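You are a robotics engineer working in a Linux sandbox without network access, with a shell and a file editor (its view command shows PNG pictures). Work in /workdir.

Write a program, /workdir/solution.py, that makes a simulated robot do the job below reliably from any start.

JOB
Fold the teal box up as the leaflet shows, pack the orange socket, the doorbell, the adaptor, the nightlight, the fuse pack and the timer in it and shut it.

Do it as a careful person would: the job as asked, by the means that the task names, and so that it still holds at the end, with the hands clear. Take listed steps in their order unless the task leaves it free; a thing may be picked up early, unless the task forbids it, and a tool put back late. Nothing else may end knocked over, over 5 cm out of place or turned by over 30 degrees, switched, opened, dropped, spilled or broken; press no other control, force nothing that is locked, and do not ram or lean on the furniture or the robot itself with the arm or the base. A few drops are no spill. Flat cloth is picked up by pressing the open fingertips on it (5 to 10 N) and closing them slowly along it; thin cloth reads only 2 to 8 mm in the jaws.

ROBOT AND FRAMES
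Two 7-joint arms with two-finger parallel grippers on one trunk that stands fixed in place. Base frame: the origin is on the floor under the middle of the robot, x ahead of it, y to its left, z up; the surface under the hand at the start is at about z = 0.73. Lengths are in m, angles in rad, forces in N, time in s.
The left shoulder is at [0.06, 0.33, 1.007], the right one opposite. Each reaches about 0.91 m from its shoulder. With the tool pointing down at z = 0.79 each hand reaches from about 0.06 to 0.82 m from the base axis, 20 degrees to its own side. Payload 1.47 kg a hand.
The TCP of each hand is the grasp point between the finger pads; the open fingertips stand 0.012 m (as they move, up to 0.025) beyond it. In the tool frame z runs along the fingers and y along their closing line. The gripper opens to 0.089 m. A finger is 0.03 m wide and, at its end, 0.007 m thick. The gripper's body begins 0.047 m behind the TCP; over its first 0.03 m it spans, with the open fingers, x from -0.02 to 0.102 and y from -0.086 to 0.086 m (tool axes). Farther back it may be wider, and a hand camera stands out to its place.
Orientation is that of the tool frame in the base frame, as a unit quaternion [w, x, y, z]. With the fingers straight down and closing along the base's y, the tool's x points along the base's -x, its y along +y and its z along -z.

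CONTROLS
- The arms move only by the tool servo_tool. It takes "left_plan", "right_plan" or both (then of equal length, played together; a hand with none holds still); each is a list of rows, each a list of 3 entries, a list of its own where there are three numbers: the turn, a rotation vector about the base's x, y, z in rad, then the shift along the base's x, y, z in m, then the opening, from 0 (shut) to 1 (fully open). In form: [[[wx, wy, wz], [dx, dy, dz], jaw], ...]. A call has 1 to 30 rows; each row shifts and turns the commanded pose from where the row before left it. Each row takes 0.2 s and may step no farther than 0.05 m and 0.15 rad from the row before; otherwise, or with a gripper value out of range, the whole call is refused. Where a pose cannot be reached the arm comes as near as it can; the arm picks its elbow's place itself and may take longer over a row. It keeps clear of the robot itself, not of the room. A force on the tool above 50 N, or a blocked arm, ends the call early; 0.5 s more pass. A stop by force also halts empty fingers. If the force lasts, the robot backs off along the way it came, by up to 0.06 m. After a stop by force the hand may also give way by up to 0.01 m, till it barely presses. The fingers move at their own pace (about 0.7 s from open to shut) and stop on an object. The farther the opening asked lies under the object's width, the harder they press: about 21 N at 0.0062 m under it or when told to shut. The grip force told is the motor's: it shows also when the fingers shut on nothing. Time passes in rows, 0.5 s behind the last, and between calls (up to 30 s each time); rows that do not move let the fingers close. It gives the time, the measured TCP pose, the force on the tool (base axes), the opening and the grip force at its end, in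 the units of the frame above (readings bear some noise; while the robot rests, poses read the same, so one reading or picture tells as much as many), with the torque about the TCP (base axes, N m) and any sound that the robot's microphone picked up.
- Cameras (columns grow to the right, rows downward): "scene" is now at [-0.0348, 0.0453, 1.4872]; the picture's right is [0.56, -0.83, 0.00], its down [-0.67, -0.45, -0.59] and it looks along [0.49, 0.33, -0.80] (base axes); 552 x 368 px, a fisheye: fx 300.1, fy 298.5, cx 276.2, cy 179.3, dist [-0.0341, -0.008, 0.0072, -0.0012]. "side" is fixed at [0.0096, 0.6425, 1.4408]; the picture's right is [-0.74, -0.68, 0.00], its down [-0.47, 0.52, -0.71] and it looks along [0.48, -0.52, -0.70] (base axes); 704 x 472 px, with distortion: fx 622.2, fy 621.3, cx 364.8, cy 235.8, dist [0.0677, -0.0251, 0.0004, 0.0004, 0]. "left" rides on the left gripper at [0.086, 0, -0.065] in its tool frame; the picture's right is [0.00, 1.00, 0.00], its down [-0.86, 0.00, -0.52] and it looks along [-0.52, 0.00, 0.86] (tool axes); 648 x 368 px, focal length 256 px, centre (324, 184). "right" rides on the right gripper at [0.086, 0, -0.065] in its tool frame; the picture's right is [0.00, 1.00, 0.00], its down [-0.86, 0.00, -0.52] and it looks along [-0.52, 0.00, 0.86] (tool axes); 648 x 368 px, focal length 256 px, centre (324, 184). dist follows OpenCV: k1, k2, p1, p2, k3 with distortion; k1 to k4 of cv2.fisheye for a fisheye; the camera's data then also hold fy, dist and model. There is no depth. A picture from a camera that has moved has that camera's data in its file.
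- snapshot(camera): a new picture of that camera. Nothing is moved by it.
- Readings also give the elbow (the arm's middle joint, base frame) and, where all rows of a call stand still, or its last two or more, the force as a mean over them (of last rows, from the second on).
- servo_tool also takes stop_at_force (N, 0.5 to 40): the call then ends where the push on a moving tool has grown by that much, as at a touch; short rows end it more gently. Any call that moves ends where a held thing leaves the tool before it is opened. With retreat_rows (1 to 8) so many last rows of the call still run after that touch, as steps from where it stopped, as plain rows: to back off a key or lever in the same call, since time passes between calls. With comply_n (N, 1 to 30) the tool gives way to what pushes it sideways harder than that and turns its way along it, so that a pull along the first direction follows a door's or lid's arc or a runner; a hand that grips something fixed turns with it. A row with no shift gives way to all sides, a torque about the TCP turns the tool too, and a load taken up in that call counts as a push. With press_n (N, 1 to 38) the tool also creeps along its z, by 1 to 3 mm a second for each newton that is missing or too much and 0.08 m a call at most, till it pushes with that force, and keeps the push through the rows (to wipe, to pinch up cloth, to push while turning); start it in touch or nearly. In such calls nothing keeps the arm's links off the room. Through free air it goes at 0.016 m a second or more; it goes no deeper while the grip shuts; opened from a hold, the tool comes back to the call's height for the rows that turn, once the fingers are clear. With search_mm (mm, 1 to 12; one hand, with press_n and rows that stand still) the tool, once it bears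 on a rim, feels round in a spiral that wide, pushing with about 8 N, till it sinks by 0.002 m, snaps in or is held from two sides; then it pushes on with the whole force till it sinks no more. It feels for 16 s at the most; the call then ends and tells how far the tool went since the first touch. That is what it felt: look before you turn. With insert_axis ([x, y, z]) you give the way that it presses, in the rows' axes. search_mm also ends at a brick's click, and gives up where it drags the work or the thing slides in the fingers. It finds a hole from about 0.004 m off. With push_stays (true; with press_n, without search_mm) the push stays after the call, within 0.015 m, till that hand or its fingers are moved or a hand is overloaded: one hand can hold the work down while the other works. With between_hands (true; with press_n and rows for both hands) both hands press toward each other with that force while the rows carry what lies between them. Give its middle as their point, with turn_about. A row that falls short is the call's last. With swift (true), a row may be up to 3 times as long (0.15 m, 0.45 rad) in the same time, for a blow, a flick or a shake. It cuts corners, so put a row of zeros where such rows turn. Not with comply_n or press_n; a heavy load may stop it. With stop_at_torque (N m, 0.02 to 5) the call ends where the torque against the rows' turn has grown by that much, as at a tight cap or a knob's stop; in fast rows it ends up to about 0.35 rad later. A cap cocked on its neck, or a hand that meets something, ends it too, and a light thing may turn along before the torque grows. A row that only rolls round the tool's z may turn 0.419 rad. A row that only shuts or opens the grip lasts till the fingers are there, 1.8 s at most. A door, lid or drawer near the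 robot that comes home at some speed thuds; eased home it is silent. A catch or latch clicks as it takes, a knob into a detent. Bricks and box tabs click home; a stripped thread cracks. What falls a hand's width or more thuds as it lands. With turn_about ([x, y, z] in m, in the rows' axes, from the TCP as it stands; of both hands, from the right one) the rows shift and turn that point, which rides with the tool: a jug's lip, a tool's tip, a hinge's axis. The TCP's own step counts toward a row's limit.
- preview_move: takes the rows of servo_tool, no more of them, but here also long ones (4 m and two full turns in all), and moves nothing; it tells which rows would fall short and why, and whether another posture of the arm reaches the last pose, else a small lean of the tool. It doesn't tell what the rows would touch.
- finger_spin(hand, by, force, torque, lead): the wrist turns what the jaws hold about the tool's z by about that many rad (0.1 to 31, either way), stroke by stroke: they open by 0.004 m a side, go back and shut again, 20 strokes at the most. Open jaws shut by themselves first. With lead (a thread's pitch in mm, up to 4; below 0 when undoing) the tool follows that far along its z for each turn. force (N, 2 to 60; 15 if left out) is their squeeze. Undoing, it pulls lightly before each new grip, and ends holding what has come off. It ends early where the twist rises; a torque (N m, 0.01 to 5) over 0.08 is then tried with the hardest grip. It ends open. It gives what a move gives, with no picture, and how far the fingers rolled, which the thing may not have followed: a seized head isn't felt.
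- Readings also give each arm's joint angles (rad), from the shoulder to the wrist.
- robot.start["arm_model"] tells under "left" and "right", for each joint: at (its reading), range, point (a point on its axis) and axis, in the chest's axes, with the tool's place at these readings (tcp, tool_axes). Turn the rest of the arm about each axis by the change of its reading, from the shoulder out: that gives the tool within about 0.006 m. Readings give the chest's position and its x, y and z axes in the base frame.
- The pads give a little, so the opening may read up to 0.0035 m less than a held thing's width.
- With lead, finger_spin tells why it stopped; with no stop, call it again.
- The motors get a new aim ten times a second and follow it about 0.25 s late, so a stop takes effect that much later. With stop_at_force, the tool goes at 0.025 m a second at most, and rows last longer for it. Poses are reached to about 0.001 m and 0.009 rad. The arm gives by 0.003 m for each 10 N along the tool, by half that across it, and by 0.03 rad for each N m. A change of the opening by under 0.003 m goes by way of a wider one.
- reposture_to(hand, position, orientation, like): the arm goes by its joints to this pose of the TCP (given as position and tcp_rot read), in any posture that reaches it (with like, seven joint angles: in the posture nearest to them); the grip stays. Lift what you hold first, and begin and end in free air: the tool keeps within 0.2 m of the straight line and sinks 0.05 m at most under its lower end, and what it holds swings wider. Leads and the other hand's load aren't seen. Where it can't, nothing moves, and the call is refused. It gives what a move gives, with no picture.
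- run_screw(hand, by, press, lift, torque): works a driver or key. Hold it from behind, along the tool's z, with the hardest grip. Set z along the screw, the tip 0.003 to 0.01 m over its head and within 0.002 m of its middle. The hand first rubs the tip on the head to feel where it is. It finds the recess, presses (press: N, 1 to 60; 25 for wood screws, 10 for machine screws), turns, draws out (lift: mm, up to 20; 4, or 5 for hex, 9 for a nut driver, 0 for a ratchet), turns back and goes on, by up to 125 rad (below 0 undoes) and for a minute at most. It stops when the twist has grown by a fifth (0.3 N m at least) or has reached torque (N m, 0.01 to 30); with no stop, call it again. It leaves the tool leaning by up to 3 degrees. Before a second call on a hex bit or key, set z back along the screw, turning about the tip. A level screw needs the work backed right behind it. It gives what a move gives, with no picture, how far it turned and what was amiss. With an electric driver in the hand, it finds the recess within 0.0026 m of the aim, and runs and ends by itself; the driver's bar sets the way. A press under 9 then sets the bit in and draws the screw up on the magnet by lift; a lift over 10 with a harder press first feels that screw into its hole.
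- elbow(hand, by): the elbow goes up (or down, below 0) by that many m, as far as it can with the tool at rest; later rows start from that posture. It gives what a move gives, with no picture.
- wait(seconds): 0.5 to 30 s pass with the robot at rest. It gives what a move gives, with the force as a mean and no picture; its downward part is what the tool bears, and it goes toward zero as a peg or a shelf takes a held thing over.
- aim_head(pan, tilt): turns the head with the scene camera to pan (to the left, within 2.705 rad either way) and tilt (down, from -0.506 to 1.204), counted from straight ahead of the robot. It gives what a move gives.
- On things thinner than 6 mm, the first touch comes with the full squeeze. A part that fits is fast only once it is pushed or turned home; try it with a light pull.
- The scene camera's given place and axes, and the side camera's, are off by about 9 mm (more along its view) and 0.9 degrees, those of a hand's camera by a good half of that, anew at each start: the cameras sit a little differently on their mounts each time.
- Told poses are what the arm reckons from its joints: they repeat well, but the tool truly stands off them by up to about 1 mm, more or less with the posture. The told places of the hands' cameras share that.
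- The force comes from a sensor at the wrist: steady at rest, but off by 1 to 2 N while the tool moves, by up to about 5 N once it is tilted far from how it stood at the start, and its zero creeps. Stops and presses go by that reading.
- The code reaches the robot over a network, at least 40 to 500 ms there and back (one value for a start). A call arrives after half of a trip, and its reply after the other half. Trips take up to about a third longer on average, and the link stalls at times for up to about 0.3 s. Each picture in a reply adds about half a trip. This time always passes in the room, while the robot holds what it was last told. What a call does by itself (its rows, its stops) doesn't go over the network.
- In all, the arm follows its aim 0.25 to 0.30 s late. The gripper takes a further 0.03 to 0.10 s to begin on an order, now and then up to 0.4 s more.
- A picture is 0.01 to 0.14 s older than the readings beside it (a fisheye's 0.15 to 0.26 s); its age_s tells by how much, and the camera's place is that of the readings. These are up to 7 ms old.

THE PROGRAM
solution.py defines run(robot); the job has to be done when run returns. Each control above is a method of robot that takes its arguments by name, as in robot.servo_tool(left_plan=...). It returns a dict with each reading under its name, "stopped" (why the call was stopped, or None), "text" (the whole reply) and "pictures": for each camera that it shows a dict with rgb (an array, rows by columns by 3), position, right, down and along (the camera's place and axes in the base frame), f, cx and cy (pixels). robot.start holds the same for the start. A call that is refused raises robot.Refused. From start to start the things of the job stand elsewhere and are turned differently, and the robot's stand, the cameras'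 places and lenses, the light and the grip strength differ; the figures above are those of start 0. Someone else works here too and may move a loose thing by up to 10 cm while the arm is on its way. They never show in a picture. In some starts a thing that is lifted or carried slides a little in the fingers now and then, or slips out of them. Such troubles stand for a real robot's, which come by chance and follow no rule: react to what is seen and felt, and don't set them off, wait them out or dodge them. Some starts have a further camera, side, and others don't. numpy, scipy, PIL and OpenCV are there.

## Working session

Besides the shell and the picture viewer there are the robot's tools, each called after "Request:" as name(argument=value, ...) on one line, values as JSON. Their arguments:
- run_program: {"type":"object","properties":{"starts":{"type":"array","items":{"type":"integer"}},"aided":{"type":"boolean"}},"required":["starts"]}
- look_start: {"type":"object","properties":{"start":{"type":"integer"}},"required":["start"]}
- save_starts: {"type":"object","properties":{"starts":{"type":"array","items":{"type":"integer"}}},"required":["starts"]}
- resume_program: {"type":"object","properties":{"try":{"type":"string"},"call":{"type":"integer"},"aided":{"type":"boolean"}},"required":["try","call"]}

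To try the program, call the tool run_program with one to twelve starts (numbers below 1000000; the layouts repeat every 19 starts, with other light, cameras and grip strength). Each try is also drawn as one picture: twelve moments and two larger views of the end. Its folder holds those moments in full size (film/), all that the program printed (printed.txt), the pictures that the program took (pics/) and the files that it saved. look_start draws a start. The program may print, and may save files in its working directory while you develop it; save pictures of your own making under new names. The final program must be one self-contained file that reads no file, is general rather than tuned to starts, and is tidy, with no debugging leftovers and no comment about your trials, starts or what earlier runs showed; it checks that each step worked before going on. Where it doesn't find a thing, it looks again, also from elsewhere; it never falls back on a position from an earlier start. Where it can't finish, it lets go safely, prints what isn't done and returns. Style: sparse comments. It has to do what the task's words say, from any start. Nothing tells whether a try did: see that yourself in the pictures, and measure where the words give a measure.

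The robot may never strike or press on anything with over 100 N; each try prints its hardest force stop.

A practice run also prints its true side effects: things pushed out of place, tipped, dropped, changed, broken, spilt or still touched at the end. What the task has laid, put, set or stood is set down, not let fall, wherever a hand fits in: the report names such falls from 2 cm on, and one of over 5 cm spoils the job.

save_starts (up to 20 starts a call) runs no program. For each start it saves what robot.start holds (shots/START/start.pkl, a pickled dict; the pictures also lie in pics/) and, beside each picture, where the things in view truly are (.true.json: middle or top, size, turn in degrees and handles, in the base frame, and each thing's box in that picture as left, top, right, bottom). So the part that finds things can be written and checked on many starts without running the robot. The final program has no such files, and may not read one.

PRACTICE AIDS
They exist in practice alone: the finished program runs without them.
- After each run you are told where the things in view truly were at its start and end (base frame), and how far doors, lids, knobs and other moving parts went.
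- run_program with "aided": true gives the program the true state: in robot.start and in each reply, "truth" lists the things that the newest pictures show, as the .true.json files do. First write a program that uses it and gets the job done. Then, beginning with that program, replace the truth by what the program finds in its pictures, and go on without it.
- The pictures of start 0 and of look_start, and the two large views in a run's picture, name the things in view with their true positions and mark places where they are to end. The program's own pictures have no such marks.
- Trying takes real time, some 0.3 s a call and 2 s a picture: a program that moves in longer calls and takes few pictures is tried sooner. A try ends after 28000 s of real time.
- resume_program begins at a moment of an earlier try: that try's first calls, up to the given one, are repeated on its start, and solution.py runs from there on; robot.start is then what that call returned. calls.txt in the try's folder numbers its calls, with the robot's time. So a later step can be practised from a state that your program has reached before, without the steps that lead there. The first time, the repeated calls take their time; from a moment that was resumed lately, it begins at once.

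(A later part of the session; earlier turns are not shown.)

```bash
cd /workdir && cat dev/work.py dev/items.py dev/table.py
```

```text
def over(x, y, height, az):
    return Pose(np.array([x, y, TABLE + height / 1000]), aim(az), 0.)


class Job(Arms):
    """The arms, and what is known of the cameras, the table, the box and the things."""

    def __init__(self, robot):
        super().__init__(robot)
        self.mounts = {hand: np.zeros(6) for hand in HANDS}
        self.card = self.table = None
        self.places, self.packed = {}, []

    @property
    def box(self):
        return self.card.box

    def view(self, hand):
        return View(hand, self.robot.snapshot(camera=hand)['pictures'][hand], self.mounts[hand])

    def views_from(self, **ways):
        self.travel(**ways)
        return [self.view(hand) for hand in ways]

    def survey(self):
        """Finds the blank, calibrates the cameras on it, and finds the table's bounds and the things."""
        views = self.views_from(left=over(0.40, 0.22, 270, -170), right=over(0.40, -0.17, 270, 179))
        views += self.views_from(left=over(0.50, 0.22, 290, 0), right=over(0.50, -0.17, 290, 0))
        for attempt in range(3):
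            card = Card(Frame.on_table(0.45, -0.1, 0)).searched(views, 170, 180).searched(views, 24, 6)
            x, y = np.clip(card.box.origin[:2] - (0.03, 0), (0.36, -0.22), (0.48, 0.05))
            views += self.views_from(left=over(x, y + 0.12, 170 + 30 * attempt, 80),
                                     right=over(x, y - 0.2, 170 + 30 * attempt, -80))
            self.card = card.fitted(views, mounts=self.mounts, reaches=(14, 8, 4, 2))
            seen, expected = self.card.support(views)
            if seen > 0.6 * expected > 300:
                break
        else:
            raise Failed('the flat box was not found')
        views += self.views_from(**{hand: Frame.on_table(x, y, 0).pose((0, 125 * s, 115), aim(-90 * s, 0, 38 * s))
                                    for hand, s in SIDE.items()})
        self.card = self.card.fitted(views, mounts=self.mounts, reaches=(4, 3, 2))
        self.table = Table(views, self.card)
        for name in THINGS:
            if not self.spot(name, views):
                self.search(name)

    def spot(self, name, views, close=False):
        """Looks for the thing in these views, if `close` only around its last place, and notes where it is."""
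        def allowed(points):
            x, y = points[..., 0], points[..., 1]
            on_table = (x > self.table.edge - 0.03) & ((x < self.table.foot(y)) | (y > self.table.leaflet[0, 1] - 0.05))
            return on_table & (not close or np.linalg.norm(points - last.origin, axis=-1) < 0.15)
        thing, last = THINGS[name], self.places.get(name)
        merit, frame = max((thing.find(view, allowed) for view in views), key=lambda pair: pair[0])
        if merit > 0.6 and last and np.linalg.norm(frame.origin - last.origin) < 0.008:
            merit += 0.2 * (abs(cos(frame.yaw - last.yaw)) > cos(8))
        if merit > 0.83:
            self.places[name] = frame
        return merit > 0.83

    def search(self, name):
        for x, y, height, az in ((0.45, 0.3, 220, -140), (0.45, 0.1, 250, -170), (0.5, 0.3, 250, 0), (0.45, 0.4, 200, 80),
                                 (0.6, 0.35, 320, 0), (0.56, 0.1, 320, -60), (0.42, 0.1, 250, -90)):
            if self.spot(name, self.views_from(left=[self.lifted('left', height), over(x, y, height, az)])):
                return
        raise Failed(f'the {name} was not found')

    def measure(self, scans, loose=(), views=None):
        """Fits the box to pictures from both hands. `scans` gives the angles that some panels may stand at."""
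        views = views or [self.view(hand) for hand in HANDS]
        card = self.card
        for span in (0, 24, 120):
            if span:
                card = self.card.searched(views, span, span / 4).searched(views, 16, 4)
            card = card.fitted(views, reaches=(10, 5))
            for name, angles in scans.items():
                card = card.scanned(views, name, angles)
            free = [name for name in PANELS if name in scans or name in loose and card.angles[name]]
            card = card.fitted(views, free, reaches=(6, 3, 2))
            seen, expected = card.support(views)
            if seen > 0.6 * expected > 30:
                self.card = card
                return card.angles
        raise Failed('the box was lost from sight')

    def look(self, scans, loose, **poses):
        """Takes the hands up and apart to these poses, and measures the box from there."""
        ways = {}
        for hand, pose in poses.items():
            above = self.lifted(hand, 130)
            ways[hand] = [above, above._replace(p=np.append(pose.p[:2], max(pose.p[2], above.p[2]))), pose]
        self.travel(**ways)
        return self.measure(scans, loose)


Grip = namedtuple('Grip', 'az lean tilt')

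# Where the middle of each body goes (u, v, yaw), how the jaws take it, and from how far it is pushed there.
SLOTS = {'nightlight': (41, -50, 0, 0, 27),
         'orange socket': (-36, -49.5, 0, 0, 27),
         'doorbell': (-5, 44.5, 0, 90, 0),
         'fuse pack': (-4, -0.5, 90, 0, 0),
         'adaptor': (-63, 4, 0, 0, 0),
         'timer': (59, 10, 180, 0, 0)}


def span_of(thing, grip):
    return thing.length if grip.az % 180 else thing.width


def hand_at(thing, frame, grip, spare=None):
    """The hand's pose on a thing: open by `spare` mm more than it needs, or else gripping."""
    span = span_of(thing, grip)
    low = 16 * sin(abs(grip.lean)) + (span / 2 + 15) * sin(abs(grip.tilt))
    axes = turn(z=grip.az) @ aim(0, grip.lean, grip.tilt)
    return frame.pose((0, 0, max(9, 4 + low)), axes, span + (spare or 0), grip=spare is None)


def obstacles(job, but):
    things = [frame.point(THINGS[name].shell) for name, frame in job.places.items() if name != but]
    walls = [job.card.frames[name].point(panel.rim) for name, panel in PANELS.items()]
    points = np.vstack([job.table.leaflet, *things, *walls])
    return points[points[:, 2] > TABLE + 0.008]


def best_grip(job, name, to_pack):
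    """The best grip on the thing where it lies, or None. To pack it, the hand has to stand upright."""
    thing, frame, points = THINGS[name], job.places[name], obstacles(job, name)
    if to_pack:
        grips = [Grip(SLOTS[name][3] + az, 0, 0) for az in (0, 180)]
    else:
        grips = [Grip(az, lean, tilt) for az in range(0, 360, 180 if thing.pins or thing.length > 70 else 90)
                 for lean in (0, -12, 12, -24, 24, -36) for tilt in (0, -10, 10)]
    ranked = []
    for grip in grips:
        pose = hand_at(thing, frame, grip, 12)
        room = clearance(pose, points)
        if room > 2 and within_reach('left', pose) and within_reach('left', drawn_back(pose, 120)):
            cost = abs(grip.lean) + 4 * abs(grip.tilt) + abs(angles_of('left', pose)[0] + 20) / 20 - 2 * min(room, 12)
            ranked.append((cost, grip))
    return min(ranked)[1] if ranked else None


def holds(job, name, grip):
    return abs(job.gap('left') + 1 - span_of(THINGS[name], grip)) < 4.5


def take(job, name, to_pack):
    """Picks the thing up and gives the grip, or None if there is no such grip on it where it now lies."""
    thing = THINGS[name]
    for attempt in range(6):
        grip, last = best_grip(job, name, to_pack), job.places[name]
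        if grip is None:
            return None
        for back in (120, 40):
            pose = drawn_back(hand_at(thing, job.places[name], grip, 12), back)
            views = job.views_from(left=[job.lifted('left', back + 30), pose] if back > 40 else pose)
            if not job.spot(name, views, close=True):
                job.search(name)
                break
            turned = job.places[name].yaw - last.yaw
            if not thing.pins and cos(turned) < 0:
                job.places[name] = job.places[name].sub((0, 0, 0), turn(z=180))
                turned += 180
            if np.linalg.norm(job.places[name].origin - last.origin) > 0.012 or cos(turned) < cos(12):
                break
            last = job.places[name]
        else:
            pose = hand_at(thing, last, grip, 12)
            job.move(left=drawn_back(pose, 25), step=15, rest=0)
            if not job.move(left=pose, stop_at_force=5):
                job.move(left=hand_at(thing, last, grip), rest=3)
                if holds(job, name, grip):
                    return grip
                job.jaws(left=pose.gap)
            job.move(left=drawn_back(pose, 40), step=15)
    raise Failed(f'the {name} could not be picked up')


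def set_down(job, name, grip, frame):
    """Lowers the held thing till it touches and lets go, unless it has met something well above its place."""
    thing = THINGS[name]
    pose = hand_at(thing, frame, grip)
    job.move(left=raised(pose, 26), step=15, rest=0)
    job.move(left=raised(pose, -4), stop_at_force=4)
    if job.at['left'].p[2] > pose.p[2] + 0.014 and holds(job, name, grip):
        return False
    job.jaws(left=span_of(thing, grip) + 4)
    job.move(left=drawn_back(job.at['left'], 28), step=15, rest=0)
    job.places[name] = frame
    return True


def free_spot(job, name, grip):
    """A place out of the way of the folding, with room around it for the fingers."""
    thing, points, start = THINGS[name], obstacles(job, name), job.places[name].origin
    points = points[points[:, 1] > 0.1]
    room = cv2.distanceTransform(job.table.bare, cv2.DIST_L2, 3) * 0.005
    x, y = PLAN[..., 0], PLAN[..., 1]
    usable = (y > 0.27) & (y < 0.46) & (x > max(0.3, job.table.edge + 0.05)) & (x < 0.72) & (room > 0.02)
    ranked = []
    for point in PLAN[::3, ::3][usable[::3, ::3]]:
        for az in (0, -45, -90, 45):
            frame = Frame(point, turn(z=az - grip.az))
            poses = [hand_at(thing, frame, g, 12) for g in (grip, Grip(SLOTS[name][3] + grip.az // 180 * 180, 0, 0))]
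            if not (within_reach('left', poses[0]) and np.linalg.norm(wrist_of('left', poses[1])) > 0.25):
                continue
            apart = np.linalg.norm(frame.point(thing.shell[::3])[:, None] - points[::2], axis=2).min() * 1000
            worth = min(apart - 8, 30, *(clearance(pose, points) + 10 for pose in poses))
            ranked.append((worth - 40 * np.linalg.norm(point - start) - 30 * max(0, point[1] - 0.42) * 10, frame))
    worth, frame = max(ranked, key=lambda pair: pair[0], default=(-99, None))
    if worth < -5:
        raise Failed(f'there is no room to put the {name} aside')
    return frame


def put_aside(job, name):
    thing, grip = THINGS[name], take(job, name, False)
    if grip is None:
        return
    level = grip._replace(tilt=0)
    for attempt in range(3):
        goal = free_spot(job, name, level)
        job.travel(left=[job.lifted('left', 70), raised(hand_at(thing, goal, level), 35)])
        if not holds(job, name, grip):
            return job.search(name)
        if set_down(job, name, level, goal):
            return
        job.table.bare[np.linalg.norm(PLAN - goal.origin, axis=2) < 0.04] = 0
    raise Failed(f'the {name} could not be put aside')


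def clear_space(job, goal):
    """Puts aside what lies where the blank will slide and be folded, or can't be taken from where it lies."""
    corners = [job.box.point([(u, v, 0) for u in (-150, 150) for v in (-330, 205)]),
               goal.point([(u, v, 0) for u in (-330, 330) for v in (-400, 225)])]
    zone = cv2.convexHull(np.vstack(corners)[:, :2].astype(np.float32))
    for attempt in range(14):
        todo = [name for name, frame in job.places.items() if best_grip(job, name, True) is None or any(
            cv2.pointPolygonTest(zone, tuple(p[:2]), False) > 0 for p in frame.point(THINGS[name].shell))]
        if not todo:
            return
        ready = [name for name in todo if best_grip(job, name, False)]
        if not ready:
            raise Failed(f'the {todo[0]} cannot be reached')
        put_aside(job, max(ready, key=lambda name: job.places[name].origin[1]))
    raise Failed('the table could not be cleared')


def push_home(job, name, slot, by):
    thing, axes = THINGS[name], job.at['left'].axes

    def finger(off, z):
        return slot.pose((thing.pins / 4, thing.width / 2 + 12 + off, z), slot.axes.T @ axes)
    job.move(left=[finger(by + 7, 37)] * 2 + [finger(by + 7, 9)], step=15)
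    job.move(left=finger(0, 9), step=5)
    job.move(left=[finger(5, 11), finger(5, 35)], step=15, rest=0)


def pack(job, name):
    thing, (u, v, yaw, _, push) = THINGS[name], SLOTS[name]
    grip = take(job, name, True)
    if grip is None:
        return put_aside(job, name)

    def hand(off=0):
        return hand_at(thing, job.box.sub((u, v + push + off, 3), turn(z=yaw)), grip)
    gate = hand()._replace(p=job.box.point((250, 20, 70)))
    job.travel(left=[job.lifted('left', 70), gate, raised(gate, 30), raised(hand(), 65)])
    if not holds(job, name, grip):
        return job.search(name)
    job.measure({}, LID)
    slot = job.box.sub((u, v, 3), turn(z=yaw))
    if not set_down(job, name, grip, slot.sub((0, push, 0))):
        raise Failed(f'the {name} does not go in')
    if push:
        push_home(job, name, slot, push)
    job.places[name] = slot
    job.packed.append(name)
    job.measure({}, LID, job.views_from(left=job.lifted('left', 150)._replace(gap=FULL_GAP)) + [job.view('right')])
    job.move(left=job.at['left']._replace(p=job.box.point((250, 20, 150))), rest=0)


def pack_all(job):
    job.travel(right=job.box.pose((-270, 20, 200), aim(180), FULL_GAP))
    for name in SLOTS:
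        for attempt in range(5):
            if name not in job.packed:
                pack(job, name)
        if name not in job.packed:
            raise Failed(f'the {name} could not be packed')


PLAN = np.mgrid[0.1:0.95:0.005, -0.55:0.6:0.005, 0:1].transpose(1, 2, 3, 0)[:, :, 0] + (0, 0, TABLE)


class Table:
    """The bare table top on PLAN, its near edge, and the leaflet that stands at the back of it."""

    def __init__(self, views, card):
        votes = np.array([view.vote('wood', PLAN) * sample(view.clear, view.pixels(PLAN)) for view in views])
        covered = np.isfinite(card.hits(card.box.point((0, 0, 1e4)), PLAN.reshape(-1, 3))).reshape(PLAN.shape[:2])
        self.bare = cv2.morphologyEx(((votes.max(0) > 0) | covered).astype(np.uint8), cv2.MORPH_CLOSE, disc(3))
        x, y = PLAN[:, 0, 0], PLAN[0, :, 1]
        self.edge = np.median(x[cv2.morphologyEx(self.bare, cv2.MORPH_OPEN, disc(5)).argmax(0)][abs(y - 0.1) < 0.35])
        paper = (votes.min(0) < 0) & (self.bare == 0) & (x > self.edge + 0.2)[:, None]
        paper = cv2.morphologyEx(paper.astype(np.uint8), cv2.MORPH_OPEN, disc(13))
        foot = np.where(paper.any(0) & (y > -0.4), x[paper.argmax(0)] - 0.0025, np.inf)
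        lines = [(at, slope) for at in np.arange(self.edge + 0.23, 0.93, 0.003) for slope in np.arange(-0.5, 0.5, 0.02)]
        on = max((abs(at + slope * y - foot) < 0.006 for at, slope in lines), key=np.sum)
        if on.sum() < 30:
            raise Failed('the leaflet was not found')
        on &= abs(y - np.median(y[on])) < 0.3
        self.line = np.polyfit(y[on], foot[on], 1)
        left = y[np.flatnonzero(np.convolve(on, np.ones(9), 'same') > 6).max()] + 0.035
        across, up = np.mgrid[left:left - 0.47:-0.01, 0:0.28:0.01].reshape(2, -1)
        self.leaflet = np.stack([self.foot(across) + 0.3 * up, across, TABLE + up], 1)

    def foot(self, y):
        return np.polyval(self.line, y)
```

```bash
cd /workdir && cat dev/see.py dev/things.py
```

```text
def sample(image, uv):
    flat = uv.reshape(-1, 2).astype(np.float32)
    rows = np.resize(flat, (len(flat) // 1024 + 1, 1024, 2))
    values = cv2.remap(image, rows, None, cv2.INTER_LINEAR)
    return values.reshape(-1)[:len(flat)].reshape(uv.shape[:-1])


def unit(v):
    return v / (np.linalg.norm(v, axis=-1, keepdims=True) + 1e-12)


def disc(size):
    return cv2.getStructuringElement(cv2.MORPH_ELLIPSE, (size, size))


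class View:
    """A hand camera's picture. `mount` corrects the told place of the camera, in mm and degrees."""

    def __init__(self, hand, picture, mount):
        self.hand, self.f, self.centre = hand, picture['f'], np.array([picture['cx'], picture['cy']]) - 0.5
        self.told = Frame(picture['position'], np.stack([picture[k] for k in ('right', 'down', 'along')], 1))
        self.remount(mount)
        self.rgb = cv2.GaussianBlur(picture['rgb'].astype(np.float32), (0, 0), 0.6)
        r, g, b = cv2.split(self.rgb)
        self.green = g - r
        self.teal = np.minimum(g - r, 2 * (1.25 * g - b)) / (g + r + 12)
        dark = (self.rgb.max(2) < 62) & (self.teal < 0.08)
        thick = cv2.morphologyEx(dark.astype(np.uint8), cv2.MORPH_OPEN, disc(9))
        self.clear = cv2.erode(1 - thick, disc(9), borderValue=0).astype(np.float32)

    def remount(self, mount):
        self.eye = self.told.sub(mount[:3], turn(*mount[3:]))

    def pixels(self, points):
        p = self.eye.local(points)
        return self.centre + self.f * p[..., :2] / np.maximum(p[..., 2:], 1)

    @cached_property
    def colours(self):
        """A map for each colour, above 0 where it shows, judged against the table top nearby."""
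        r, g, b = cv2.split(self.rgb)
        hue = (g - b) / np.maximum(r - b, 1)
        brown = (r - b) / (r + b + 20) * (hue > 0.15) * (hue < 0.52)
        usual = np.median(self.rgb[brown > 0.22], 0) if np.sum(brown > 0.22) > 2000 else (165., 102., 66.)
        woody = (brown > 0.4 * (usual[0] - usual[2]) / (usual[0] + usual[2] + 20)) & (r - b > 35)
        wood = np.where(woody[..., None], self.rgb, usual)[4::8, 4::8].astype(np.uint8)
        r0, g0, b0 = cv2.split(cv2.resize(cv2.medianBlur(wood, 25).astype(np.float32), r.shape[::-1]))
        warm = (r + g - 2 * b) / (r + g + b + 90) * (r0 + g0 + b0 + 90) / (r0 + g0 - 2 * b0)
        red = (r - g) / (r + g + 16)
        cold = np.minimum(0.5 - warm, 4 * (0.08 - self.teal))
        blue = np.minimum(b - r - 25, b - 1.2 * g) / 100
        dull = np.minimum.reduce([cold, 4 * (0.11 - red), -blue])
        vivid = np.minimum((r - g) / (r0 - g0), (r - b) / (r0 - b0))
        orange = np.minimum.reduce([vivid - np.interp(r / r0, [1.15, 1.45], [1.22, 0.85]), r / r0 - 0.9, 3 * (0.56 - hue)])
        glaring = np.minimum.reduce([(r - 246) / 20, (r - b - 125) / 100, 3 * (0.62 - hue)])
        maps = dict(cold=cold, blue=blue, orange=np.minimum(np.maximum(orange, glaring), 3 * hue),
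                    yellow=np.minimum.reduce([3 * (hue - 0.57), (r - b - 42) / 50, red * 10 + 0.4]),
                    pink=np.minimum.reduce([cold, 5 * (red + 1.5 * (b - g) / (r + g + 16) - 0.07), r / r0 - 0.8]),
                    white=np.minimum.reduce([dull, g / g0 - 1.45]),
                    grey=np.minimum(dull, r / r0 - 0.55),
                    black=np.minimum.reduce([cold, 0.78 - r / r0, -blue]),
                    gold=np.minimum.reduce([3 * (hue - 0.52), (r - b - 25) / 50, r / r0 - 0.9]))
        maps['wood'] = np.minimum.reduce([warm - 0.4, 3 * (0.56 - hue), (r - b - 25) / 50, -maps['orange']])
        return {name: level.astype(np.float32) for name, level in maps.items()}

    def vote(self, colour, points):
        """1 where the colour shows, -1 where it doesn't, 0 beyond the picture."""
        return np.clip(8 * sample(self.colours[colour], self.pixels(points)), -1, 1)

    def edges(self, uv, outward, reach, of_card):
        """How far along `outward` the card ends, or else the colour changes; nan where it doesn't."""
        steps = np.arange(-reach - 2, reach + 2.1, 0.5)
        line = uv[:, None] + outward[:, None] * steps[:, None]
        if of_card:
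            green, teal = sample(self.green, line), sample(self.teal, line) > 0.12
            drop = np.roll(green, 1, 1) - np.roll(green, -1, 1)
            peak = np.roll(teal, 4, 1) & ~(np.roll(teal, -2, 1) & np.roll(teal, -4, 1)) & (drop > 0)
        else:
            rgb = np.stack([sample(channel, line) for channel in cv2.split(self.rgb)], -1)
            drop = np.linalg.norm(np.roll(rgb, 1, 1) - np.roll(rgb, -1, 1), axis=2)
            peak = drop > 8
        peak &= (drop >= np.roll(drop, 1, 1)) & (drop > np.roll(drop, -1, 1)) & (np.abs(steps) <= reach)
        best = np.argmax(peak * drop / (1 + (steps / reach) ** 2 * 2), 1)
        k = np.arange(len(uv))
        before, top, after = (drop[k, np.clip(best + d, 0, len(steps) - 1)] for d in (-1, 0, 1))
        offset = steps[best] + 0.25 * (after - before) / np.maximum(2 * top - before - after, 1e-6)
        return np.where(peak.any(1), offset, np.nan)


def mirrored(half):
    return half + [(-u, v) for u, v in half[::-1]]


def panels():
    """name: (parent, direction in which it leaves its hinge, outline on the flat blank from the hinge on)"""
    table = {'base': (None, None, mirrored([(91.5, -74), (91.5, 74.5)])),
             'front': ('base', (0, 1), mirrored([(92.8, 74.5), (92.8, 123.5)])),
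             'top': ('front', (0, 1), mirrored([(88.7, 123.5), (88.7, 129.5)])),
             'inner': ('top', (0, 1), mirrored([(88.7, 129.5), (85.7, 176.5)])),
             'back': ('base', (0, -1), mirrored([(90.7, -74), (90.7, -123)])),
             'lid': ('back', (0, -1), mirrored([(87, -123), (87, -261.6)])),
             'flap': ('lid', (0, -1), mirrored([(82, -261.6), (70, -301.6)]))}
    wing = [(0, 7), (9, 9), (16, 14), (23, 21), (32, 34), (40.5, 52), (40.5, 116), (0, 131.5)]
    for su in (1, -1):
        table['side', su] = 'base', (su, 0), [(su * u, v) for u, v in ((91.5, -71), (140, -71), (140, 71), (91.5, 71))]
        table['wing', su] = 'lid', (su, 0), [(su * (87 + r), -123 - s) for r, s in wing]
        for sv, tip in ((1, 130.2), (-1, 127.3)):
            outline = (95, 71), (95, tip), (128.7, tip), (138.2, tip - 20), (138.2, 71)
            table['ear', su, sv] = ('side', su), (0, sv), [(su * u, sv * v) for u, v in outline]
    return table


class Panel:
    def __init__(self, name, parent, away, outline):
        self.parent, self.corners = parent, np.array(outline, float)
        self.hinge = np.array([*outline[0], 1.5])
        self.axis = np.array([away[1], -away[0], 0.]) if parent else None
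        sides = np.roll(self.corners, -1, 0) - self.corners
        self.normals = unit(sides[:, ::-1] * (1, -1))
        self.normals *= np.sign(np.sum(self.normals * (self.corners - self.corners.mean(0)), 1))[:, None]
        self.bounds = np.sum(self.normals * self.corners, 1)
        rim = [(*(corner + side * t), 1.5, *normal, 0)
               for corner, side, normal, length in zip(self.corners, sides, self.normals, np.linalg.norm(sides, axis=1))
               for t in np.linspace(0, 1, int(length / 5) + 2)[1:-1]]
        self.rim, self.out = np.array(rim)[:, :3], np.array(rim)[:, 3:]
        if name == 'inner':
            self.rim[(self.out[:, 1] > 0.9) & (abs(abs(self.rim[:, 0]) - 49.5) < 16.5), 1] += 3
        grid = np.mgrid[-135:136:18, -297:176:18].reshape(2, -1).T
        self.spots = np.array([(*p, 1.5) for p in grid[self.holds(grid, 3)]]).reshape(-1, 3)

    def holds(self, points, margin=0.):
        return np.all(points[:, :2] @ self.normals.T <= self.bounds - margin, 1)


PANELS = {name: Panel(name, *rest) for name, rest in panels().items()}
for _panel in PANELS.values():
    _beyond = _panel.rim + 0.4 * _panel.out
    _panel.cut = ~np.any([other.holds(_beyond) for other in PANELS.values()], 0)


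class Card:
    """The box at some stage of folding: the frame of its base and the angle of each panel to its parent."""

    def __init__(self, box, angles=None):
        self.box, self.angles = box, {**dict.fromkeys(PANELS, 0.), **(angles or {})}
        self.frames = {}
        for name, panel in PANELS.items():
            parent = self.frames.get(panel.parent, box)
            angle = self.angles[name]
            self.frames[name] = parent.swung(panel.hinge, turn(*panel.axis * angle)) if angle else parent

    def bent(self, angles):
        return Card(self.box, {**self.angles, **angles})

    def moved(self, u, v, yaw):
        return Card(self.box.sub((u, v, 0), turn(z=yaw)), self.angles)

    def hits(self, eye, points):
        """Where each ray from the eye first meets a panel, as a share of the way to its point."""
        first = np.full(len(points), np.inf)
        for name, frame in self.frames.items():
            start = frame.local(eye)
            ray = frame.local(points) - start
            t = ((3 if start[2] > 1.5 else 0) - start[2]) / np.where(ray[:, 2] == 0, 1e-9, ray[:, 2])
            met = (t > 0) & (t < first) & PANELS[name].holds(start + t[:, None] * ray)
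            first[met] = t[met]
        return first

    def outline(self, view):
        """The rim points at which teal should end in this view: panel, place on it, pixel and way out."""
        eye, parts = view.eye.origin, []
        for index, (name, frame) in enumerate(self.frames.items()):
            panel, seen_from = PANELS[name], frame.local(eye)
            lit = panel.cut & (np.sum(unit(seen_from - panel.rim) * panel.out, 1) > 0.35)
            for near, chosen in ((1, slice(None)), (-1, lit)):
                face = np.array([0, 0, near * np.sign(seen_from[2] - 1.5) * 1.5])
                rim, out, strip = panel.rim[chosen] + face, panel.out[chosen], lit[chosen]
                teal = rim + np.where(strip[:, None], 1.5 * face - 2.5 * near * out, -4 * out)
                probes = np.stack([rim, rim + np.cross(out, (0, 0, 1)), teal, rim + 2.5 * out, rim - face], 1)
                parts.append((np.full(len(rim), index), rim, strip, frame.point(probes)))
        owner, rim, strip, probes = (np.concatenate(part) for part in zip(*parts))
        uv, ahead, inner = (view.pixels(probes[:, k]) for k in range(3))
        outward = unit((ahead - uv)[:, ::-1] * (1, -1))
        depth = np.sum((uv - inner) * outward, 1)
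        outward *= np.sign(depth)[:, None]
        on_rim, teal, beyond, middle = (self.hits(eye, probes[:, k]) for k in (0, 2, 3, 4))
        used = (abs(depth) > 1.2) & (sample(view.clear, uv) > 0.9) & (on_rim > 0.99) & np.isfinite(teal)
        used &= np.where(strip, middle > 0.995, np.isinf(beyond) & (teal > 0.995))
        return owner[used], rim[used], uv[used], outward[used]

    def places(self, owner, rim):
        frames = list(self.frames.values())
        origins, axes = np.array([f.origin for f in frames]), np.array([f.axes for f in frames])
        return origins[owner] + np.einsum('nij,nj->ni', axes[owner], rim) / 1000

    def match(self, view, reach):
        owner, rim, uv, outward = self.outline(view)
        if not len(owner):
            return owner, rim, uv, outward, np.zeros(0)
        return owner, rim, uv, outward, view.edges(uv, outward, reach, True)

    def support(self, views, names=PANELS, reach=2):
        """How many of the expected rim points of these panels are seen, and how many are expected."""
        wanted = [list(PANELS).index(name) for name in names]
        offsets = np.concatenate([m[4][np.isin(m[0], wanted)] for m in (self.match(v, reach) for v in views)])
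        return np.sum(np.isfinite(offsets)), len(offsets)

    def fitted(self, views, free=(), mounts=None, reaches=(10, 5, 3)):
        """Fits the place, the angles named in `free` and, if given, the cameras' mounts."""
        hands, free = list(mounts or ()), list(free)

        def build(x):
            for view in views if hands else ():
                view.remount(x[3 + len(free):].reshape(-1, 6)[hands.index(view.hand)])
            return self.moved(*x[:3]).bent(dict(zip(free, x[3:])))

        def errors(x):
            card = build(x)
            off = np.concatenate([np.sum((view.pixels(card.places(owner, rim)) - uv) * outward, 1) - offset
                                  for view, (owner, rim, uv, outward, offset) in zip(views, matches)])
            return np.append(np.sign(off) * np.sqrt(np.log1p((4 * off / reach) ** 2)) * reach / 4, (x - first) / spread)

        x = np.concatenate([np.zeros(3), [self.angles[name] for name in free], *(mounts[hand] for hand in hands)])
        first = np.concatenate([x[:3 + len(free)], np.zeros(6 * len(hands))])
        spread = np.array([50.] * 3 + [4.] * len(free) + [6, 6, 10, 0.6, 0.6, 0.6] * len(hands))
        for reach in reaches:
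            card = build(x)
            matches = [[part[np.isfinite(m[4])] for part in m] for m in (card.match(view, reach) for view in views)]
            x = least_squares(errors, x, max_nfev=12, ftol=1e-4, x_scale='jac').x
        for k, hand in enumerate(hands):
            mounts[hand] = x[3 + len(free):].reshape(-1, 6)[k]
        return build(x)

    def scanned(self, views, name, angles):
        """The card with this panel at that of the angles which the views bear out best."""
        family = [name]
        for other, panel in PANELS.items():
            family += [other] if panel.parent in family else []

        def merit(card):
            seen, expected = card.support(views, family, 3)
            return seen - 0.5 * expected
        return max((self.bent({name: angle}) for angle in angles), key=merit)

    def searched(self, views, span, swing):
        """The place within span mm and swing degrees at which the card covers the teal in the views best."""
        faces = np.concatenate([self.frames[name].point(panel.spots) for name, panel in PANELS.items()])
        around = np.concatenate([self.frames[name].point((panel.rim + 9 * panel.out)[::2])
                                 for name, panel in PANELS.items()])
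        shifts = np.mgrid[-span:span:17j, -span:span:17j, 0:1].reshape(3, -1).T
        yaws, best = np.linspace(-swing, swing, 2 * int(swing / 6 + 3) + 1), []
        sets = []
        for view in views:
            ring = around[np.isinf(self.hits(view.eye.origin, around))]
            signs = np.concatenate([np.ones(len(faces)), -np.ones(len(ring))])
            level = np.clip((view.teal - 0.12) * 10, -1, 1) * view.clear
            sets.append((view, self.box.local(np.concatenate([faces, ring])), signs, cv2.blur(level, (5, 5))))
        for yaw in yaws:
            merit = sum(sample(level, view.pixels(self.box.point(points @ turn(z=yaw).T + shifts[:, None]))) @ signs
                        for view, points, signs, level in sets)
            best.append((merit.max(), *shifts[merit.argmax(), :2], yaw))
        return self.moved(*max(best)[1:])


class Thing:
    """A block that lies flat. Its frame is under the middle of its body, with x along it, toward any pins."""

    def __init__(self, size, fillet, tint, patches, pins=0):
        self.length, self.width, self.height = size
        self.fillet, self.tint, self.pins = fillet, tint, pins
        half = np.array([self.length, self.width, 0]) / 2
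        top = np.mgrid[-1:1:9j, -1:1:7j, 0:1].reshape(3, -1).T * (half - 3.5) + (0, 0, self.height)
        shades = np.array([patches(*p[:2]) for p in top])
        self.patches = {colour: top[shades == colour] for colour in sorted(set(shades)) if colour}
        self.mark = patches(self.length / 4, 0)
        rim = [(*(out * half + t * side), *out) for way, side in (np.eye(3)[[0, 1]], np.eye(3)[[1, 0]])
               for out in (way, -way) for t in np.linspace(-1, 1, 12) * (side @ half - 5)]
        self.rim, self.out = np.array(rim)[:, :3], np.array(rim)[:, 3:]
        ends = [(self.length / 2 + x, y, 12) for x in np.linspace(0, pins, 4) for y in (-10, 0, 10)]
        self.shell = np.vstack([self.rim + (0, 0, self.height), ends])

    def contour(self, eye, beyond=0.):
        """The outline as seen from these places in the thing's frame: the foot of near sides, the top of far ones."""
        look = eye[..., None, :] - self.rim - (0, 0, self.height / 2)
        slope = np.arctan2(np.sum(look * self.out, -1), look[..., 2])[..., None]
        z = np.where(slope > 0, self.fillet, self.height - self.fillet) - self.fillet * np.sin(slope)
        return self.rim + (beyond + self.fillet * (np.cos(slope) - 1)) * self.out + z * (0, 0, 1)

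    def merit(self, view, origins, axes):
        """How well the colours bear out the thing at each of these places; 1 at best."""
        def placed(points):
            return origins[:, None] + points @ axes.T / 1000
        top = np.concatenate([view.vote(colour, placed(points)) for colour, points in self.patches.items()], 1)
        around = view.vote(self.tint, placed(self.contour((view.eye.origin - origins) @ axes * 1000, 4)))
        return 0.6 * top.mean(1) - 0.4 * around.mean(1)

    def worth(self, view, frame):
        return self.merit(view, frame.origin[None], frame.axes)[0]

    def pin_merit(self, view, frame):
        pins = np.array([[(self.length / 2 + x, y + dy, 10) for dy in (-2, -1, 0, 1, 2)]
                         for x in (6, 9, 12, 15) for y in (-9.5, 9.5)])
        between = np.array([(self.length / 2 + x, 0, 10) for x in (6, 9, 12, 15)])
        return (view.vote('gold', frame.point(pins)).max(1).mean() - view.vote('gold', frame.point(between)).mean()) / 2

    def fitted(self, view, frame):
        """The frame that fits the edges, and the share of them that is seen."""
        def errors(x):
            moved = frame.sub((*x[:2], 0), turn(z=x[2]))
            return np.append((np.sum((view.pixels(moved.point(rim)) - uv) * outward, 1) - offset)[seen], x / 20)

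        for millimetres in (4, 2.5, 1.5):
            rim = self.contour(frame.local(view.eye.origin))
            near = rim[:, 2] < self.height / 2
            brow = self.rim - 0.3 * self.fillet * self.out + (0, 0, self.height - 0.3 * self.fillet)
            rim, out = np.vstack([rim, brow[near]]), np.vstack([self.out, self.out[near]])
            uv, ahead, outer = (view.pixels(frame.point(rim + d)) for d in (0, np.cross(out, (0, 0, 1)), out))
            outward = unit((ahead - uv)[:, ::-1] * (1, -1))
            reach = max(1.5, round(2 * millimetres * np.median(abs(np.sum((outer - uv) * outward, 1)))) / 2)
            offset = view.edges(uv, outward, reach, False)
            seen = np.isfinite(offset)
            x = least_squares(errors, np.zeros(3), loss='cauchy', f_scale=reach / 3, max_nfev=10).x
            frame = frame.sub((*x[:2], 0), turn(z=x[2]))
        return frame, seen.mean()

    def near(self, view, point):
        """The best place for the thing around this point, and its merit."""
        frame = Frame(point, np.eye(3))
        for span, yaws, slack in ((16, np.arange(0, 360, 12), 0), (4, np.arange(-12, 13, 3), 0.02)):
            origins = frame.origin + np.mgrid[-span:span:9j, -span:span:9j, 0:1].reshape(3, -1).T / 1000
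            merits = np.array([self.merit(view, origins, turn(z=frame.yaw + yaw)) for yaw in yaws])
            if merits.max() < 0.2:
                return 0., None
            turned, shifted = np.argwhere(merits >= merits.max() - slack)[:None if slack else 1].T
            frame = Frame(origins[shifted].mean(0), turn(z=frame.yaw + yaws[turned].mean()))
        frame, seen = self.fitted(view, frame)
        if self.pins:
            turned = [frame.sub((0, 0, 0), turn(z=angle)) for angle in (0, 90, 180, 270)]
            frame, seen = self.fitted(view, max(turned, key=lambda f: self.worth(view, f) + self.pin_merit(view, f)))
        return 0.7 * self.worth(view, frame) + 0.3 * seen, frame

    def find(self, view, allowed, floor=TABLE):
        """The likeliest place of the thing in this view among the points that `allowed` accepts, and its merit."""
        grid = np.mgrid[0.1:0.9:0.004, -0.6:0.7:0.004, 0:1].transpose(1, 2, 3, 0)[:, :, 0] + (0, 0, floor)
        marked = np.maximum(view.vote(self.mark, grid + (0, 0, self.height / 1000)), 0)
        peaks = (cv2.blur(marked, (6, 6)) - cv2.blur(marked, (30, 30))) * allowed(grid)
        found = [(0., None)]
        while len(found) < 9 and peaks.max() > 0.25 and found[-1][0] < 0.93:
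            i, j = np.unravel_index(peaks.argmax(), peaks.shape)
            blob = np.zeros(peaks.shape, bool)
            blob[max(i - 12, 0):i + 13, max(j - 12, 0):j + 13] = True
            found.append(self.near(view, grid[blob & (peaks > 0.6 * peaks[i, j])].mean(0)))
            peaks[blob] = 0
        return max(found, key=lambda pair: pair[0])


def dial(x, y):
    return 'blue' if 8 < np.hypot(x, y) < 16 else 'grey' if np.hypot(x, y) > 22 else ''


THINGS = {
    'nightlight': Thing((42, 36, 20), 2.5, 'cold', lambda x, y: 'pink' if x > 3 else 'white' if x < -3 else '', 18),
    'orange socket': Thing((90, 37, 21), 3, 'orange', lambda x, y: 'orange'),
    'doorbell': Thing((68, 30, 18), 3, 'cold', lambda x, y: 'white' if x > -5 or abs(y) > 10 else ''),
    'fuse pack': Thing((50, 34, 20), 0, 'yellow', lambda x, y: 'yellow'),
    'adaptor': Thing((36, 34, 20), 3, 'cold', lambda x, y: 'black', 18),
    'timer': Thing((44, 44, 18), 3, 'cold', dial, 18)}
```

```bash
cd /workdir && cat tmp/ik.py && cat dev/ed.py && ls runs | tail -32 | tr '\n' ' '
```

```text
import sys,pickle,numpy as np
sys.path.insert(0,'/workdir/tmp'); from tr import trace,tags
from scipy.spatial.transform import Rotation as R
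np.set_printoptions(precision=0,suppress=True,linewidth=200)
M=pickle.load(open('/workdir/shots/0/start.pkl','rb'))['arm_model']
def rod(a,t):
    K=np.array([[0,-a[2],a[1]],[a[2],0,-a[0]],[-a[1],a[0],0]]); return np.eye(3)+np.sin(t)*K+(1-np.cos(t))*K@K
class Arm:
    def __init__(s,h):
        m=M[h]; s.q0=np.array(m['at']); s.P=np.array(m['point']); s.A=np.array(m['axis']); s.A/=np.linalg.norm(s.A,axis=1)[:,None]; s.t=np.array(m['tcp']); s.T=np.array(m['tool_axes']).T; s.lim=np.array(m['range'])
    def fk(s,q):
        Rm,t=np.eye(3),np.zeros(3); P=[];A=[]
        for k in range(7):
            P.append(Rm@s.P[k]+t); A.append(Rm@s.A[k]); r=rod(s.A[k],q[k]-s.q0[k]); t=t+Rm@(s.P[k]-r@s.P[k]); Rm=Rm@r
        p=Rm@s.t+t; P=np.array(P); A=np.array(A)
        return p,Rm@s.T,np.vstack([np.cross(A,p-P).T,A.T]),P
    def go(s,q,p,Rt,W=np.ones(7),null=None,n=6):
        for i in range(n):
            p0,R0,J,_=s.fk(q); e=np.r_[p-p0,R.from_matrix(Rt@R0.T).as_rotvec()]
            Jp=(J*W).T@np.linalg.inv((J*W)@J.T+1e-6*np.eye(6)); dq=Jp@e
            if null is not None and i==0: dq=dq+(np.eye(7)-Jp@J)@null(q)
            q=np.clip(q+dq,*s.lim.T)
        return q
if __name__=='__main__':
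    run,h=sys.argv[1:3]; a=Arm(h); q=None; errs=[]
    for n,k,kw,r in trace(run):
        qn=np.array(r[h+'_joint angles'])
        if q is not None and h+'_plan' in kw and 'out of reach' not in r['text']:
            p,Rt,_,_=a.fk(q); q1=q
            for w,d,_ in kw[h+'_plan']:
                p=p+d; Rt=R.from_rotvec(w).as_matrix()@Rt; q1=a.go(q1,p,Rt)
            e=np.degrees(q1-qn); errs.append(abs(e).max())
            if abs(e).max()>float(sys.argv[3]): print(n,len(kw[h+'_plan']),np.degrees(q),np.degrees(qn),e)
        q=qn
    print(np.percentile(errs,[50,75,90,100]))
def sub(f,a,b,n=1):
    f='/workdir/dev/'+f+'.py'; s=open(f).read(); assert a in s,(f,a); open(f,'w').write(s.replace(a,b) if n==0 else s.replace(a,b,n))
def between(f,a,b,new):
    f='/workdir/dev/'+f+'.py'; s=open(f).read(); i=s.index(a); j=s.index(b,i+1) if b else len(s); open(f,'w').write(s[:i]+new+s[j:])
039_start2 039_start5 040_start18 041_start0 041_start16 041_start2 041_start9 043_start19 043_start20 043_start21 043_start23 043_start24 043_start25 043_start27 043_start29 043_start31 043_start32 043_start34 043_start35 044_start21 044_start31 044_start32 044_start34 045_start38 045_start41 045_start45 045_start47 045_start49 045_start50 045_start52 045_start55 045_start56 
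```

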